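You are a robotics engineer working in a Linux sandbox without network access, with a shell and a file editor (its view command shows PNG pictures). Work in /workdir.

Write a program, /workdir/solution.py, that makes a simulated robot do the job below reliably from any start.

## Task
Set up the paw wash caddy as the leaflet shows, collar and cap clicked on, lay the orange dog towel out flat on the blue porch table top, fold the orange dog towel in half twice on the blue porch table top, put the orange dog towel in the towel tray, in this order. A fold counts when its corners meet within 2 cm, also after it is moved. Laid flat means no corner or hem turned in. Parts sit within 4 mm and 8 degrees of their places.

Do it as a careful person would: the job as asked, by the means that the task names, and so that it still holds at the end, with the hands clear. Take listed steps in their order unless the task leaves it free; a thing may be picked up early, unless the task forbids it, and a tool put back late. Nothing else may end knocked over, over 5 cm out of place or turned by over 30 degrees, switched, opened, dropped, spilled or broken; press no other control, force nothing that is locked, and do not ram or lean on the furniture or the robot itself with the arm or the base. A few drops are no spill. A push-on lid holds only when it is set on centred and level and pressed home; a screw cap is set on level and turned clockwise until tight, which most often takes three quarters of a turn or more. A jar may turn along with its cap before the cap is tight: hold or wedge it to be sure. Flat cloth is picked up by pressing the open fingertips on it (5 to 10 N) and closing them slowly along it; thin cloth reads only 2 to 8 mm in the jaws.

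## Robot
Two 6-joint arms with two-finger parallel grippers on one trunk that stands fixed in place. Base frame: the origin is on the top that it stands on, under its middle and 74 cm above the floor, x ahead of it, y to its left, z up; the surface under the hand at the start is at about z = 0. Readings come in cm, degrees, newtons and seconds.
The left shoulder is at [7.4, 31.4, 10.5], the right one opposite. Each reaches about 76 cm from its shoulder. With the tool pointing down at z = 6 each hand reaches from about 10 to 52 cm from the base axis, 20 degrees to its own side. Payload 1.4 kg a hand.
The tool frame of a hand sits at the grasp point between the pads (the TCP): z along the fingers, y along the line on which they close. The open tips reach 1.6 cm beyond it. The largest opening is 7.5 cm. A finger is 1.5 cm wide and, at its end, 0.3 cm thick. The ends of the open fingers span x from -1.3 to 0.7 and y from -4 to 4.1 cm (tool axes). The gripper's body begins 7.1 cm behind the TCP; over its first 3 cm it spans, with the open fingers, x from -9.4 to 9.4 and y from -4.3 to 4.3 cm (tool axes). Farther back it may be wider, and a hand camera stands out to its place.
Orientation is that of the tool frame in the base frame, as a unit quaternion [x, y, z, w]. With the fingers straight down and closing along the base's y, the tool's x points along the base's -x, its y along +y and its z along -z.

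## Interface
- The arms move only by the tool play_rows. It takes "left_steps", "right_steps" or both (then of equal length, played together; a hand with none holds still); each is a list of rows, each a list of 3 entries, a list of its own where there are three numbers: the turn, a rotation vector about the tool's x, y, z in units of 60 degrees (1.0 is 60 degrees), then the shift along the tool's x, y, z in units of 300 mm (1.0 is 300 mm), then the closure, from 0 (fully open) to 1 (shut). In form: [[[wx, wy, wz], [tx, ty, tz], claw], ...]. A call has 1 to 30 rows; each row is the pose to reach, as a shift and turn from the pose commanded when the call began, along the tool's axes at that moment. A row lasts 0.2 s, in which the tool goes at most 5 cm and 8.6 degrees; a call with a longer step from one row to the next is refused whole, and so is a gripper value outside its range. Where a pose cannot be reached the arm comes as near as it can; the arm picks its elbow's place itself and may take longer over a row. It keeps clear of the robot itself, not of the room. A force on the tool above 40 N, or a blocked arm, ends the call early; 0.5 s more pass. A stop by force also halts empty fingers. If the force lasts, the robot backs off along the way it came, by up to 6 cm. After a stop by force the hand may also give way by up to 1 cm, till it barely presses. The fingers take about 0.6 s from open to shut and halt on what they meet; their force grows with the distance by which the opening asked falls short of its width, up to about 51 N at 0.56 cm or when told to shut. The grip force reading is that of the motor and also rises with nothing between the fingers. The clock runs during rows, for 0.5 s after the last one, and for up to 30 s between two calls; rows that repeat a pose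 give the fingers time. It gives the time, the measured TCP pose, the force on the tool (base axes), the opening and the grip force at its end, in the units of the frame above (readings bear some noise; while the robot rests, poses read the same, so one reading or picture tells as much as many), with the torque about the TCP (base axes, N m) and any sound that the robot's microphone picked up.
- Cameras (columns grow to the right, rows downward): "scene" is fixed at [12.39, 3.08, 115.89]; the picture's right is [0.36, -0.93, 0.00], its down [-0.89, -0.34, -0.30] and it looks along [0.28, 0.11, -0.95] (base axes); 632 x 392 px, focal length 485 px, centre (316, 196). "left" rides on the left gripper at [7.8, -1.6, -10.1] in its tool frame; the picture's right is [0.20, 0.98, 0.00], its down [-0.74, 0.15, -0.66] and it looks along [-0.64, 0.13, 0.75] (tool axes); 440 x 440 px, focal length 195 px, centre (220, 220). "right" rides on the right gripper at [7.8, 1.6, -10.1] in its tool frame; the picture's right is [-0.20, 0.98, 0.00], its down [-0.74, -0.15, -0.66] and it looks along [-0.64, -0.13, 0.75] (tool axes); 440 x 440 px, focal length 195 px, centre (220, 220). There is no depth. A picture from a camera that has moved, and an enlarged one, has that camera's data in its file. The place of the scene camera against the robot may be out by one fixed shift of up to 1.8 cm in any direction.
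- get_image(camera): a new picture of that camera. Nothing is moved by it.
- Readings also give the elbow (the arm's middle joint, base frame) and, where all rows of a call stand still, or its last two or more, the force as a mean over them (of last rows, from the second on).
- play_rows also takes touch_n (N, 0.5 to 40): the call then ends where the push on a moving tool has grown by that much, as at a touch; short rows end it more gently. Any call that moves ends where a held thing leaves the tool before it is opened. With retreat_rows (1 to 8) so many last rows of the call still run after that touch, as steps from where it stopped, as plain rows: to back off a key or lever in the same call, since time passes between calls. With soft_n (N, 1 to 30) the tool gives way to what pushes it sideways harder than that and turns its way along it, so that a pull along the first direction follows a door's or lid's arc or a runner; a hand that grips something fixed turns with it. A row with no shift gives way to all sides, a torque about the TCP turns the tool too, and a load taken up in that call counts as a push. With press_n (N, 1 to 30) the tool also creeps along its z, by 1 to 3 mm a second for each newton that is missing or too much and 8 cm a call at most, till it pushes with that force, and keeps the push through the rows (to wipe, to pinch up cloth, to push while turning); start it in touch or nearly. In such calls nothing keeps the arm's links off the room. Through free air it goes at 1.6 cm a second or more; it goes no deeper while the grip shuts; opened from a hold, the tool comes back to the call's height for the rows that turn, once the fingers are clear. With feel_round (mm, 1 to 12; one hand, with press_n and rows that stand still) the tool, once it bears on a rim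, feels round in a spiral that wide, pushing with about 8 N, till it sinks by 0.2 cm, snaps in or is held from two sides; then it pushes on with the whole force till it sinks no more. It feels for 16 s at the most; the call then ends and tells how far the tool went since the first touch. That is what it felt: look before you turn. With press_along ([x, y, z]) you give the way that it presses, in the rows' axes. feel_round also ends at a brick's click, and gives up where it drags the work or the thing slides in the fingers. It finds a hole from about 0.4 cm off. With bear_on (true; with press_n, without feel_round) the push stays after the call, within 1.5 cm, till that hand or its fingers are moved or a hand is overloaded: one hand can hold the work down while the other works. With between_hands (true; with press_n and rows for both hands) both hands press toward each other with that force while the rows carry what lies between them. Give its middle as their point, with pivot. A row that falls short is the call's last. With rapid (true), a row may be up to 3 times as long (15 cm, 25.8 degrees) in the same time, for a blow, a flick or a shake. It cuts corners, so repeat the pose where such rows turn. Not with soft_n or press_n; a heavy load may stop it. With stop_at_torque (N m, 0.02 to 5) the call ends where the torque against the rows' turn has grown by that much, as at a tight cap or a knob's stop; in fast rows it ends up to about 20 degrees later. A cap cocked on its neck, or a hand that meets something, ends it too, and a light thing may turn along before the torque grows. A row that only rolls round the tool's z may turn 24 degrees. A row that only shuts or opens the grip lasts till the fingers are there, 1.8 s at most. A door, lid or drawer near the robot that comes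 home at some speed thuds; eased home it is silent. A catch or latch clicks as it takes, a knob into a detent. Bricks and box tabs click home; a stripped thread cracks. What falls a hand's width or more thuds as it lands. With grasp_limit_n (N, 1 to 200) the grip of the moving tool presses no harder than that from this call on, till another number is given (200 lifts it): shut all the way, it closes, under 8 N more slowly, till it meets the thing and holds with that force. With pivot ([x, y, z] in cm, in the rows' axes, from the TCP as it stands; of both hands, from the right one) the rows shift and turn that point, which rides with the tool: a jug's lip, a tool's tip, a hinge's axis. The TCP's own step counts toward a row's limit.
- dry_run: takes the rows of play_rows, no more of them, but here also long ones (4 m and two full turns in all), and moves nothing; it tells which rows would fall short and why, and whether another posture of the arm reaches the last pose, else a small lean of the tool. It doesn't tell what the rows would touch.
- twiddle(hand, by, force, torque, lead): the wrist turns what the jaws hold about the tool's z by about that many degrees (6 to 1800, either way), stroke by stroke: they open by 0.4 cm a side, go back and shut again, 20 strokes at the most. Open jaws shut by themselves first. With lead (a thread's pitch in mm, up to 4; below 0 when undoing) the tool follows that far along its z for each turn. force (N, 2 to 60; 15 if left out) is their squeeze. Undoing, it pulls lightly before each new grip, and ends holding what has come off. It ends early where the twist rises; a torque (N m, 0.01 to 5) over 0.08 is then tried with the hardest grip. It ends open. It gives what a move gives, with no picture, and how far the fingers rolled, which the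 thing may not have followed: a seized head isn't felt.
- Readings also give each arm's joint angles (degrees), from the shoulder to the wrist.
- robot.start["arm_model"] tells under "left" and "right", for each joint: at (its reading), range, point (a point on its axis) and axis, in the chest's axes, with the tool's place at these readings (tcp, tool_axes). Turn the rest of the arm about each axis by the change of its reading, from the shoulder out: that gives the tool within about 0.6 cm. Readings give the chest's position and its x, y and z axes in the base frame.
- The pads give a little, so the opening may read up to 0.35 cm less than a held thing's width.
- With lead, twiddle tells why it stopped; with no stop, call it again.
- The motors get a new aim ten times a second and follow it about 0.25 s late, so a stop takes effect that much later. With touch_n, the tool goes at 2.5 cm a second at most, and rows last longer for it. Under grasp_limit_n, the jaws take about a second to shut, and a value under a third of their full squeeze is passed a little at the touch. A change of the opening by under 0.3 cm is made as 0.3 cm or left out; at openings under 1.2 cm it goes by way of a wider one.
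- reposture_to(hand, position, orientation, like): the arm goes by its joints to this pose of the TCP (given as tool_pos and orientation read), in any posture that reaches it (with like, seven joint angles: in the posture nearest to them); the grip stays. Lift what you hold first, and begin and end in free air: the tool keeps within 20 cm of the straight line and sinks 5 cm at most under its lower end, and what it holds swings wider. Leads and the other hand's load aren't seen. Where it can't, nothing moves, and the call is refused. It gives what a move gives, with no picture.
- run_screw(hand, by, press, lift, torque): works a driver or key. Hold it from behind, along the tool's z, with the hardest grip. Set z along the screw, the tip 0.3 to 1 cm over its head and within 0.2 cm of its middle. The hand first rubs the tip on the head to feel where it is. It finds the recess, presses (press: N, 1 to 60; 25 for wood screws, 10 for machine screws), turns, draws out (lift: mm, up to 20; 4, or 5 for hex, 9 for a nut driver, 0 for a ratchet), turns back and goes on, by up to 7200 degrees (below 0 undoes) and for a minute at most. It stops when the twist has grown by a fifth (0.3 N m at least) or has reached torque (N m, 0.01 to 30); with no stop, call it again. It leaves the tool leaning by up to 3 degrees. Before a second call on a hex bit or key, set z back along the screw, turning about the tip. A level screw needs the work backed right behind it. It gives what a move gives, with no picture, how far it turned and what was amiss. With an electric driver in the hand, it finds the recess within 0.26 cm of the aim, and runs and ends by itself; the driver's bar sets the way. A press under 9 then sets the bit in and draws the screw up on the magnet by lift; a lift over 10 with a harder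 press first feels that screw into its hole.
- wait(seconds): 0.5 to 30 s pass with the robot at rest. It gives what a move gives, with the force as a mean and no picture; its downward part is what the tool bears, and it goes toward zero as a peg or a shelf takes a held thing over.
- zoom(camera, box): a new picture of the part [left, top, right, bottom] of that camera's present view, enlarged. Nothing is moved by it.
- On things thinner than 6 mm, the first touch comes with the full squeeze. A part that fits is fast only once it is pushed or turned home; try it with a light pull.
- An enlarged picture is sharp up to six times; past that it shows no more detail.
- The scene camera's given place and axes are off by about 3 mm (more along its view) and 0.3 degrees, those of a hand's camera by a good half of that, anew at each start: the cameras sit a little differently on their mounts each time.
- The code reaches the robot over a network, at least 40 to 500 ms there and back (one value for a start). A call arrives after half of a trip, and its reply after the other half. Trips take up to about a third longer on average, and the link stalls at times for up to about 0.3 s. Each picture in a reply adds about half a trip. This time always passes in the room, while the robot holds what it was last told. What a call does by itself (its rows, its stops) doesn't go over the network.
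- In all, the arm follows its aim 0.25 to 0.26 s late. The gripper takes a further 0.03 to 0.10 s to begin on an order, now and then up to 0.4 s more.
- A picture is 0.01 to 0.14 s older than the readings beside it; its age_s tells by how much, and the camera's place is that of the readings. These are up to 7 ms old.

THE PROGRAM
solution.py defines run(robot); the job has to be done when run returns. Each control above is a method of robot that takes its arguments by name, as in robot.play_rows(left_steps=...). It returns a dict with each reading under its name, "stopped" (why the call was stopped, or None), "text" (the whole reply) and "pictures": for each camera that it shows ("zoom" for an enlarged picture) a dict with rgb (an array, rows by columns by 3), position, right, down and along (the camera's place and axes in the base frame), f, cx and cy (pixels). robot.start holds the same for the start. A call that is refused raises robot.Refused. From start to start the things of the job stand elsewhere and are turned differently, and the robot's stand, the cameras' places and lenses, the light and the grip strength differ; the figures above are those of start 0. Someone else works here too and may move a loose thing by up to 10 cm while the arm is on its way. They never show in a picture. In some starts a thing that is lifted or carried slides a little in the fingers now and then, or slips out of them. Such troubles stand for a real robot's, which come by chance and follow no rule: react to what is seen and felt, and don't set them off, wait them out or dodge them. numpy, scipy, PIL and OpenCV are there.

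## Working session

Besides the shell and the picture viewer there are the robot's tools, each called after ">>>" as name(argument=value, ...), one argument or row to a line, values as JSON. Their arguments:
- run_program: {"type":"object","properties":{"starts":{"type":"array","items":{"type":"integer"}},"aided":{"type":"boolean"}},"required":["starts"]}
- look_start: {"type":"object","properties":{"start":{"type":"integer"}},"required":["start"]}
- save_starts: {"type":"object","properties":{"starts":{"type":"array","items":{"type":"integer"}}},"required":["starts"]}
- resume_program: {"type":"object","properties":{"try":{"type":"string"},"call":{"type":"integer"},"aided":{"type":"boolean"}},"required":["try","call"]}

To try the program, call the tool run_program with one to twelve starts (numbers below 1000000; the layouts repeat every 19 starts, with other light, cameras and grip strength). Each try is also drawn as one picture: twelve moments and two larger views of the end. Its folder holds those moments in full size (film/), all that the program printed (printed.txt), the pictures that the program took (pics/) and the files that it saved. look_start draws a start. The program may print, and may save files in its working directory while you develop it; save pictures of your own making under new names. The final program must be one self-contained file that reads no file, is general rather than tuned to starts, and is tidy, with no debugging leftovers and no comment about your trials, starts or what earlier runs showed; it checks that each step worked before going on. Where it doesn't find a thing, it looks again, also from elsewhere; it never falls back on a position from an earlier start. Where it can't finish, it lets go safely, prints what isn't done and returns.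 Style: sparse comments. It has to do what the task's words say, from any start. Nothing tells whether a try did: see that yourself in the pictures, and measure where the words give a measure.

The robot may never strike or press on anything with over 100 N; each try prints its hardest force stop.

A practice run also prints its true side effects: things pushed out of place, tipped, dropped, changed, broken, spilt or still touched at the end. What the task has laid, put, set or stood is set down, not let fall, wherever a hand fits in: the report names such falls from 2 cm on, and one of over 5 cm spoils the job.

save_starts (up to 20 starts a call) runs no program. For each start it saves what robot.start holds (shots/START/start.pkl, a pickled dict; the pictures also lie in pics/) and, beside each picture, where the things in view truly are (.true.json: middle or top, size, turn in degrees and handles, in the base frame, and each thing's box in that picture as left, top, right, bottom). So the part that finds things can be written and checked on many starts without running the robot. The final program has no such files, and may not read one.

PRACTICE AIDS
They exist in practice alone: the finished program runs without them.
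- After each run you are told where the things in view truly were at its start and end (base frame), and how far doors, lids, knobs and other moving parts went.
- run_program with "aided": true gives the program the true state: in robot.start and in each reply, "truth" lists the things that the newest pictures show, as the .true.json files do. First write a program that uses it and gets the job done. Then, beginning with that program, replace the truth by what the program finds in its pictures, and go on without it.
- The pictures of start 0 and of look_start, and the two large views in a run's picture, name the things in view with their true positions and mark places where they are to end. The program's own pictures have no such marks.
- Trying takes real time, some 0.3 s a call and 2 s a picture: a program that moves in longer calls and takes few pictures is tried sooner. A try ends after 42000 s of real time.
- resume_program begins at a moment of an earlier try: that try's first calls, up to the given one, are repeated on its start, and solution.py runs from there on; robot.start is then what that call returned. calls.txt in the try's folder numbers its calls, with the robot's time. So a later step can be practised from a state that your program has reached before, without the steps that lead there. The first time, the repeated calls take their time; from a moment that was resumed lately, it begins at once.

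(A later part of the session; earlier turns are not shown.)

View /workdir/v/a.png

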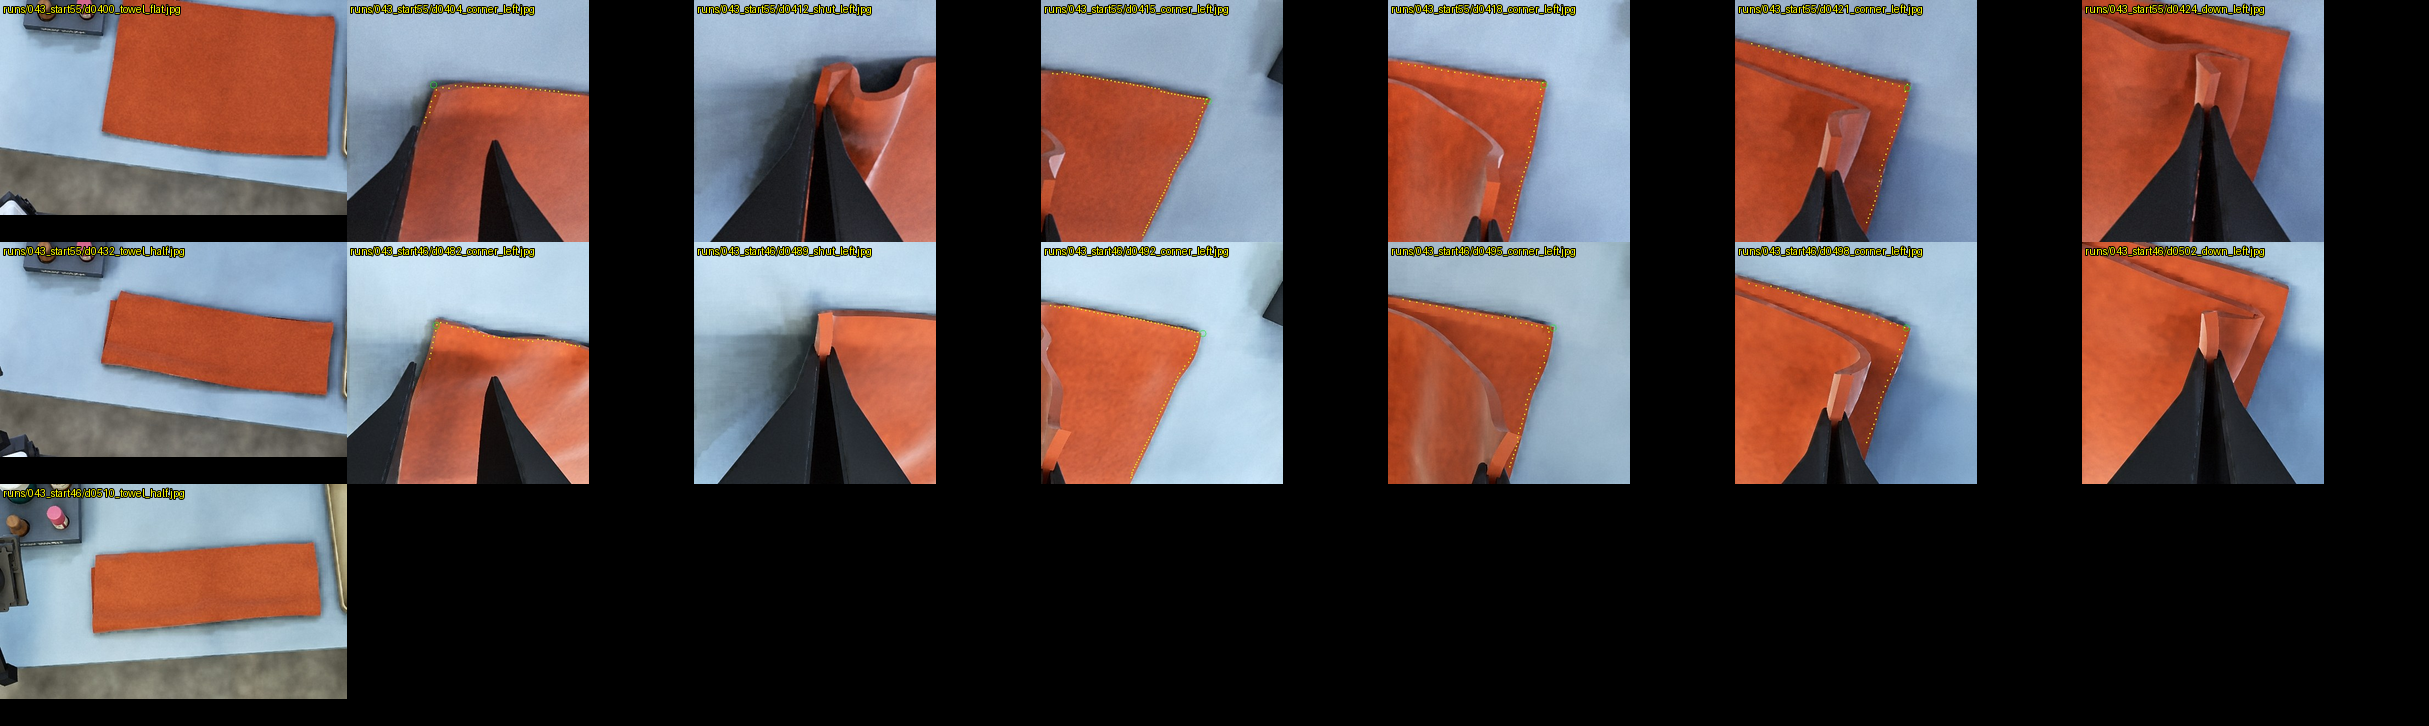

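```bash
cd /workdir && wc -l src/*.py && ls runs | tail -30
```

```text
   132 src/a_geom.py
   259 src/b_arm.py
    59 src/c_edges.py
   166 src/d_caddy.py
   154 src/dbg.py
   132 src/e_parts.py
   139 src/f_find.py
   145 src/g_towel.py
   244 src/m_job.py
   406 src/n_fit.py
   176 src/p_cloth.py
   187 src/q_spread.py
   252 src/r_fold.py
    17 src/s_run.py
  2468 total
032_start2
033_start2
034_start2
035_start2
036_start2
037_start2
038_start38
038_start41
038_start42
038_start43
038_start44
038_start45
038_start46
038_start47
039_start38
040_start38
041_start38
042_start38
043_start41
043_start43
043_start44
043_start46
043_start48
043_start49
043_start50
043_start51
043_start52
043_start53
043_start54
043_start55
```

```bash
cd /workdir && cat src/a_geom.py src/b_arm.py
```

```text
"""Sets up the paw wash caddy, then spreads and folds the dog towel and puts it in its tray."""
import copy
import itertools

import cv2
import numpy as np
from scipy import ndimage
from scipy.optimize import least_squares
from scipy.spatial.transform import Rotation

UP = np.array([0.0, 0.0, 1.0])


class Failed(Exception):
    pass


def vec(*v):
    return np.array(v, float)


def unit(v):
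    return v / (np.linalg.norm(v, axis=-1, keepdims=True) + 1e-12)


def turn(w):
    """Rotation matrix of a rotation vector (radians)."""
    return cv2.Rodrigues(np.asarray(w, float))[0]


def turn_of(R):
    return Rotation.from_matrix(R).as_rotvec()


def frame(p, R):
    T = np.eye(4)
    T[:3, :3], T[:3, 3] = R, p
    return T


def upright(p):
    return frame(p, np.eye(3))


def twist(x):
    return frame(x[:3], turn(x[3:6]))


def inv(T):
    return frame(-T[:3, :3].T @ T[:3, 3], T[:3, :3].T)


def apply(T, X):
    return np.asarray(X, float) @ T[:3, :3].T + T[:3, 3]


def shifted(T, d):
    return frame(T[:3, 3] + d, T[:3, :3])


def blend(A, B, t):
    R = turn(t * turn_of(B[:3, :3] @ A[:3, :3].T)) @ A[:3, :3]
    return frame(A[:3, 3] + t * (B[:3, 3] - A[:3, 3]), R)


def gap(A, B):
    """Distance (cm) and angle (degrees) between two poses."""
    return np.linalg.norm(A[:3, 3] - B[:3, 3]), np.degrees(np.linalg.norm(turn_of(A[:3, :3].T @ B[:3, :3])))


def heading(v):
    return np.degrees(np.arctan2(v[1], v[0]))


def toward(deg):
    return vec(np.cos(np.radians(deg)), np.sin(np.radians(deg)), 0)


def wrap(deg, period=360):
    return (deg + period / 2) % period - period / 2


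def hand_pose(p, yaw, pitch, roll=0.0):
    """Fingers down, leaning by pitch toward the heading yaw, then rolled about themselves."""
    y, t, r = np.radians([yaw, pitch, roll])
    return frame(p, turn([0, 0, y]) @ turn([0, -t, 0]) @ np.diag([-1.0, 1, -1]) @ turn([0, 0, r]))


class View:
    """A picture with its camera; T maps camera axes (right, down, along) to the room."""

    def __init__(self, rgb, T, f, c):
        self.rgb, self.T, self.f, self.c = rgb, T, f, np.asarray(c, float)

    @classmethod
    def of(cls, pic):
        R = Rotation.from_matrix(np.array([pic['right'], pic['down'], pic['along']], float).T).as_matrix()
        return cls(np.asarray(pic['rgb']), frame(pic['position'], R), pic['f'], (pic['cx'] - 0.5, pic['cy'] - 0.5))

    def at(self, T):
        return View(self.rgb, T, self.f, self.c)

    @property
    def eye(self):
        return self.T[:3, 3]

    def project(self, X):
        d = (np.asarray(X, float) - self.eye) @ self.T[:3, :3]
        return self.c + self.f * d[..., :2] / np.maximum(d[..., 2:], 0.1)

    def ray(self, uv):
        d = (np.asarray(uv, float) - self.c) / self.f
        return np.concatenate([d, np.ones_like(d[..., :1])], -1) @ self.T[:3, :3].T

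    def on_plane(self, uv, z):
        d = self.ray(uv)
        return self.eye + d * ((z - self.eye[2]) / np.minimum(d[..., 2:], -1e-3))

    def inside(self, uv, margin=1.0):
        h, w = self.rgb.shape[:2]
        return ((uv[..., 0] > margin) & (uv[..., 0] < w - 1 - margin)
                & (uv[..., 1] > margin) & (uv[..., 1] < h - 1 - margin))


def sample(img, uv):
    """Bilinear look-up of img at an array of (column, row) points."""
    flat = np.asarray(uv, np.float32).reshape(-1, 2)
    n = len(flat)
    grid = np.zeros((n // 1000 + 1, 1000, 2), np.float32)
    grid.reshape(-1, 2)[:n] = np.clip(flat, -1e4, 1e4)
    out = cv2.remap(img, grid, None, cv2.INTER_LINEAR, borderMode=cv2.BORDER_REPLICATE)
    return out.reshape((-1,) + img.shape[2:])[:n].reshape(np.shape(uv)[:-1] + img.shape[2:])
JOINTS = [0, 1, 3, 4, 5, 6]
DRAG = vec(0.18, 1.0, 0.7, 0.7, 0.5, 0.45)
STIFFNESS = np.radians([80, 80, 80, 10, 10, 10])
RUN_UP = vec(0.5, 0.9, 0.9, 1.0, 0.9, 1.0)
OPEN = 7.5
DEG6 = vec(1, 1, 1, *np.radians([1, 1, 1]))


class Arm:
    """Kinematics and state of one arm. `errors` holds base shift, joint offsets and camera shift."""

    def __init__(self, side, start):
        self.side = side
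        self.out = 1 if side == 'left' else -1
        m = start['arm_model'][side]
        chest = np.array(start['chest position'], float)
        self.zero = np.array(m['at'], float)[JOINTS]
        self.range = np.array(m['range'], float)[JOINTS]
        self.points = np.array(m['point'], float)[JOINTS] + chest
        self.axes = unit(np.array(m['axis'], float)[JOINTS])
        self.tool = frame(m['tcp'] + chest, Rotation.from_matrix(np.array(m['tool_axes']).T).as_matrix())
        self.base = self.points[0] * [1, 1, 0]
        self.errors = np.zeros(18)
        self.claw = 0.0
        self.lag = np.array([-DRAG, DRAG])
        self.update(start)
        self.aim = self.q.copy()
        self.synced = False
        self.mount = inv(self.read) @ View.of(start['pictures'][side]).T

    def update(self, reply):
        s = self.side
        self.read = frame(reply[s + '_tool_pos'], Rotation.from_quat(reply[s + '_orientation']).as_matrix())
        rounded = np.array(reply[s + '_joint angles'], float)[JOINTS]
        exact = self.solve(self.read, rounded)
        self.q = rounded if exact is None else (rounded + exact) / 2
        self.force = np.array(reply[s + '_contact_force'], float)
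        self.opening = reply[s + '_opening']

    def chain(self, q):
        R, t, points, axes = np.eye(3), np.zeros(3), [], []
        for point, axis, a in zip(self.points, self.axes, np.radians(q - self.zero)):
            points.append(R @ point + t)
            axes.append(R @ axis)
            Q = turn(axis * a)
            R, t = R @ Q, R @ (point - Q @ point) + t
        return frame(t, R) @ self.tool, np.array(points), np.array(axes)

    def solve(self, T, q):
        q = np.array(q, float)
        for _ in range(20):
            now, points, axes = self.chain(q)
            e = np.r_[T[:3, 3] - now[:3, 3], 20 * turn_of(T[:3, :3] @ now[:3, :3].T)]
            if np.abs(e).max() < 2e-3:
                return q
            J = np.vstack([np.cross(axes, now[:3, 3] - points).T, 20 * axes.T])
            step = np.linalg.solve(J.T @ J + 0.05 * np.eye(6), J.T @ e)
            q += np.degrees(step * min(1, 0.5 / np.abs(step).max()))
        return None

    def stand(self, errors):
        return frame(self.base, np.eye(3)) @ twist(errors[:6] * DEG6) @ frame(-self.base, np.eye(3))

    def pose(self, q=None, errors=None):
        """Where the tool truly is at these readings."""
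        errors = self.errors if errors is None else errors
        return self.stand(errors) @ self.chain((self.q if q is None else q) + errors[6:12])[0]

    def lens(self, errors=None):
        return self.mount @ twist((self.errors if errors is None else errors)[12:] * DEG6)

    def camera(self, q=None, errors=None):
        return self.pose(q, errors) @ self.lens(errors)

    def ik(self, T, near=None, margin=3.5):
        """Readings at which the tool truly has this pose, or None."""
        if near is None:
            bearing = heading(T[:3, 3] - self.base)
            near = vec(self.axes[0, 2] * bearing, 30, 85, 45, 90, 0)
            for roll in (0, 70, -70):
                q = self.ik(T, near + [0, 0, 0, 0, 0, roll], margin)
                if q is not None:
                    return q
            return None
        q = self.solve(inv(self.stand(self.errors)) @ T, near + self.errors[6:12])
        if q is None:
            return None
        q -= self.errors[6:12]
        return q if (q > self.range[:, 0] + margin).all() and (q < self.range[:, 1] - margin).all() else None

    def trail(self, way):
        """How far each joint stays behind its aim when it moves this way (1 or -1)."""
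        return np.where(way > 0, self.lag[1], self.lag[0])

    def learn(self, way):
        """Takes the present lag as that of the joints that have just come this way (0: unknown)."""
        lag = np.clip(self.aim - self.q, -2.5 * DRAG - 0.3, 2.5 * DRAG + 0.3)
        change = np.where(way == 0, 0, lag - self.trail(way))
        self.lag = self.lag + change * np.where([way < 0, way > 0], 1.0, 0.5)
        middle = self.lag.mean(0)
        half = np.clip((self.lag[1] - self.lag[0]) / 2, 0.6 * DRAG, 1.6 * DRAG)
        middle = np.where(way == 0, middle, lag - way * half)
        self.lag = np.array([middle - half, middle + half])

    def jacobian(self, q, point):
        """Shift (cm) and turn (degrees) of a point of the room that rides with the tool, per degree."""
        _, points, axes = self.chain(q + self.errors[6:12])
        stand = self.stand(self.errors)
        axes = axes @ stand[:3, :3].T
        return np.vstack([np.radians(1) * np.cross(axes, point - apply(stand, points)).T, axes.T])

    def strain(self, q, point, force):
        """How far the aim has to lie beyond q for the tool to exert this force at that point."""
        return self.jacobian(q, point)[:3].T @ force / np.radians(100) / STIFFNESS

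    def bearing(self, p):
        return heading(p - self.base)

    def links(self, q=None):
        """Balls (centres, radii) that wrap the arm up to the wrist."""
        P = apply(self.stand(self.errors), self.chain((self.q if q is None else q) + self.errors[6:12])[1])
        P[0, 2] = 0
        balls = [(a + t * (b - a), r) for a, b, r in zip(P[:-1], P[1:], (5, 5, 6, 4.5, 4.5))
                 for t in np.linspace(0, 1, int(np.linalg.norm(b - a) / 3) + 2)]
        return np.array([c for c, _ in balls]), np.array([r for _, r in balls], float)


def hand_shape(opening):
    """Balls (centres in tool axes, radii) that wrap the fingers and the gripper's body."""
    balls = []
    for z in np.arange(1.2, -6.1, -0.8):
        thick = np.interp(-z, [-1.6, 5.5], [0.2, 1.15])
        heel = np.interp(-z, [-1.6, 2.5, 4, 5.2], [-1.1, -5, -6.5, -9.4])
        for x in np.linspace(0.5 - thick, heel + thick, int((0.5 - heel) / 1.2) + 2):
            balls += [(x, s * (opening / 2 + thick), z, thick + 0.15) for s in (1, -1)]
    balls += [(x, y, -7.4, 1.4) for x in np.linspace(-8.2, -0.6, 5) for y in np.linspace(-4, 4, 5)]
    balls += [(-4.4, 0, z, 3.3) for z in (-10, -13, -16)]
    balls = np.array(balls)
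    return balls[:, :3], balls[:, 3]


def hand_balls(arm, opening):
    centres, radii = hand_shape(opening)
    eye = arm.mount[:3, 3] - 1.1 * arm.mount[:3, 2]
    rod = [eye + t * (vec(-2, 0, -12) - eye) for t in (0, 0.25, 0.45, 0.65, 0.85)]
    return np.vstack([centres, rod]), np.r_[radii, 1.9, 1, 1, 1, 1]


class Body:
    """Both arms, moved through rows that are worked out in joint angles."""

    def __init__(self, robot):
        self.robot = robot
        self.left, self.right = Arm('left', robot.start), Arm('right', robot.start)
        self.arms = (self.left, self.right)
        self.heard = ''

    def call(self, name, **args):
        try:
            reply = getattr(self.robot, name)(**args)
        except self.robot.Refused as why:
            raise Failed(f'{name} was refused: {why}')
        for arm in self.arms:
            if arm.side + '_tool_pos' in reply:
                arm.update(reply)
        self.heard += str(reply.get('heard', ''))
        dbg_call(self, name, args, reply)  #DBG
        return reply

    def sync(self, arm):
        """After a stop the commanded pose is unknown: command one outright."""
        T = arm.chain(np.clip(arm.aim, arm.range[:, 0] + 2, arm.range[:, 1] - 2))[0]
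        self.call('reposture_to', hand=arm.side, position=T[:3, 3].tolist(),
                  orientation=Rotation.from_matrix(T[:3, :3]).as_quat().tolist(),
                  like=np.insert(arm.q, 2, 0).tolist())
        arm.aim, arm.synced = arm.solve(T, arm.aim), True

    def play(self, paths, claws=None, **options):
        """paths: {arm: joint angles, one set a row}. Returns the last reply; ends at a stop."""
        n = max(len(p) for p in paths.values())
        claws = {arm: np.atleast_1d((claws or {}).get(arm, arm.claw)) for arm in paths}
        for first in range(0, n, 30):
            args = dict(options)
            for arm, path in paths.items():
                part, shut = ([rows[min(k, len(rows) - 1)] for k in range(first, min(n, first + 30))]
                              for rows in (path, claws[arm]))
                back = inv(arm.chain(arm.aim)[0])
                steps = [back @ arm.chain(q)[0] for q in part]
                args[arm.side + '_steps'] = [[(np.degrees(turn_of(D[:3, :3])) / 60).tolist(),
                                              (D[:3, 3] / 30).tolist(), float(c)] for D, c in zip(steps, shut)]
                arm.aim, arm.claw = np.array(part[-1]), shut[-1]
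            reply = self.call('play_rows', **args)
            short = any('out of reach' in key for key in reply)
            if reply['stopped'] or short or 'press_n' in options:
                for arm in paths:
                    arm.aim, arm.synced = arm.q.copy(), False
                reply['stopped'] = reply['stopped'] or (short and 'out of reach') or None
                break
        return reply

    @staticmethod
    def split(arm, stops, speed):
        """Rows through these joint angles, at most `speed` cm each."""
        rows, last = [], arm.aim
        for q in stops:
            far, angle = gap(arm.chain(last)[0], arm.chain(q)[0])
            swing = np.abs(q - last).max()
            n = int(max(far / speed, angle / min(6.0, 3 * speed), swing / min(5.0, 3 * speed))) + 1
            rows += [last + (q - last) * k / n for k in range(1, n + 1)]
            last = q
        return rows

    @staticmethod
    def line(arm, poses, step=2.0, begin=None):
        """Joint angles along straight lines through true poses."""
        q = arm.q if begin is None else begin
        last, out = arm.pose(q), []
        for T in poses:
            far, angle = gap(last, T)
            n = int(max(far / step, angle / 6)) + 1
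            for k in range(1, n + 1):
                q = arm.ik(blend(last, T, k / n), q, margin=2.5 if k == n else 0.5)
                if q is None:
                    raise Failed(f'the {arm.side} hand cannot reach {np.round(T[:3, 3])}')
                out.append(q)
            last = T
        return out

    @staticmethod
    def lead(arm, path):
        """Adds to a path what each joint needs to overcome its friction."""
        out, last, ahead = [], arm.q, np.clip(arm.aim - arm.q, *arm.lag)
        for q in path:
            ahead = np.clip(ahead + 12 * DRAG * (q - last), *arm.lag)
            out.append(np.clip(q + ahead, arm.range[:, 0] + 1.2, arm.range[:, 1] - 1.2))
            last = q
        return out

    def follow(self, arm, path, speed=3.0, claw=None, **options):
        rows = self.split(arm, self.lead(arm, path), speed)
        return self.play({arm: rows}, None if claw is None else {arm: claw}, **options)

    def move(self, arm, *poses, speed=3.0, claw=None, **options):
        return self.follow(arm, self.line(arm, poses, 0.8 * speed), speed, claw, **options)

    def arrive(self, arm, T, away):
        """Backs off toward `away` and comes to T in one run of every joint, so that their lag repeats."""
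        back, goal = self.line(arm, [shifted(T, away), T], 99)[-2:]
        way = np.where(goal >= back, 1, -1)
        back = goal - way * np.maximum(np.abs(goal - back), RUN_UP)
        aims = [back + arm.trail(np.where(way * (back - arm.q) < 0, -way, way)), back + arm.trail(way), goal + arm.trail(way)]
        rows = self.split(arm, aims[:1], 1.5) + aims[:1] + [aims[1] + t * (aims[2] - aims[1]) for t in (0.25, 0.5, 0.75, 1, 1, 1)]
        reply = self.play({arm: rows})
        if not reply['stopped']:
            arm.learn(way)
        return reply

    def grip(self, arm, width, rows=3, **options):
        return self.play({arm: [arm.aim] * rows}, {arm: float(np.clip(1 - width / OPEN, 0, 1))}, **options)
```

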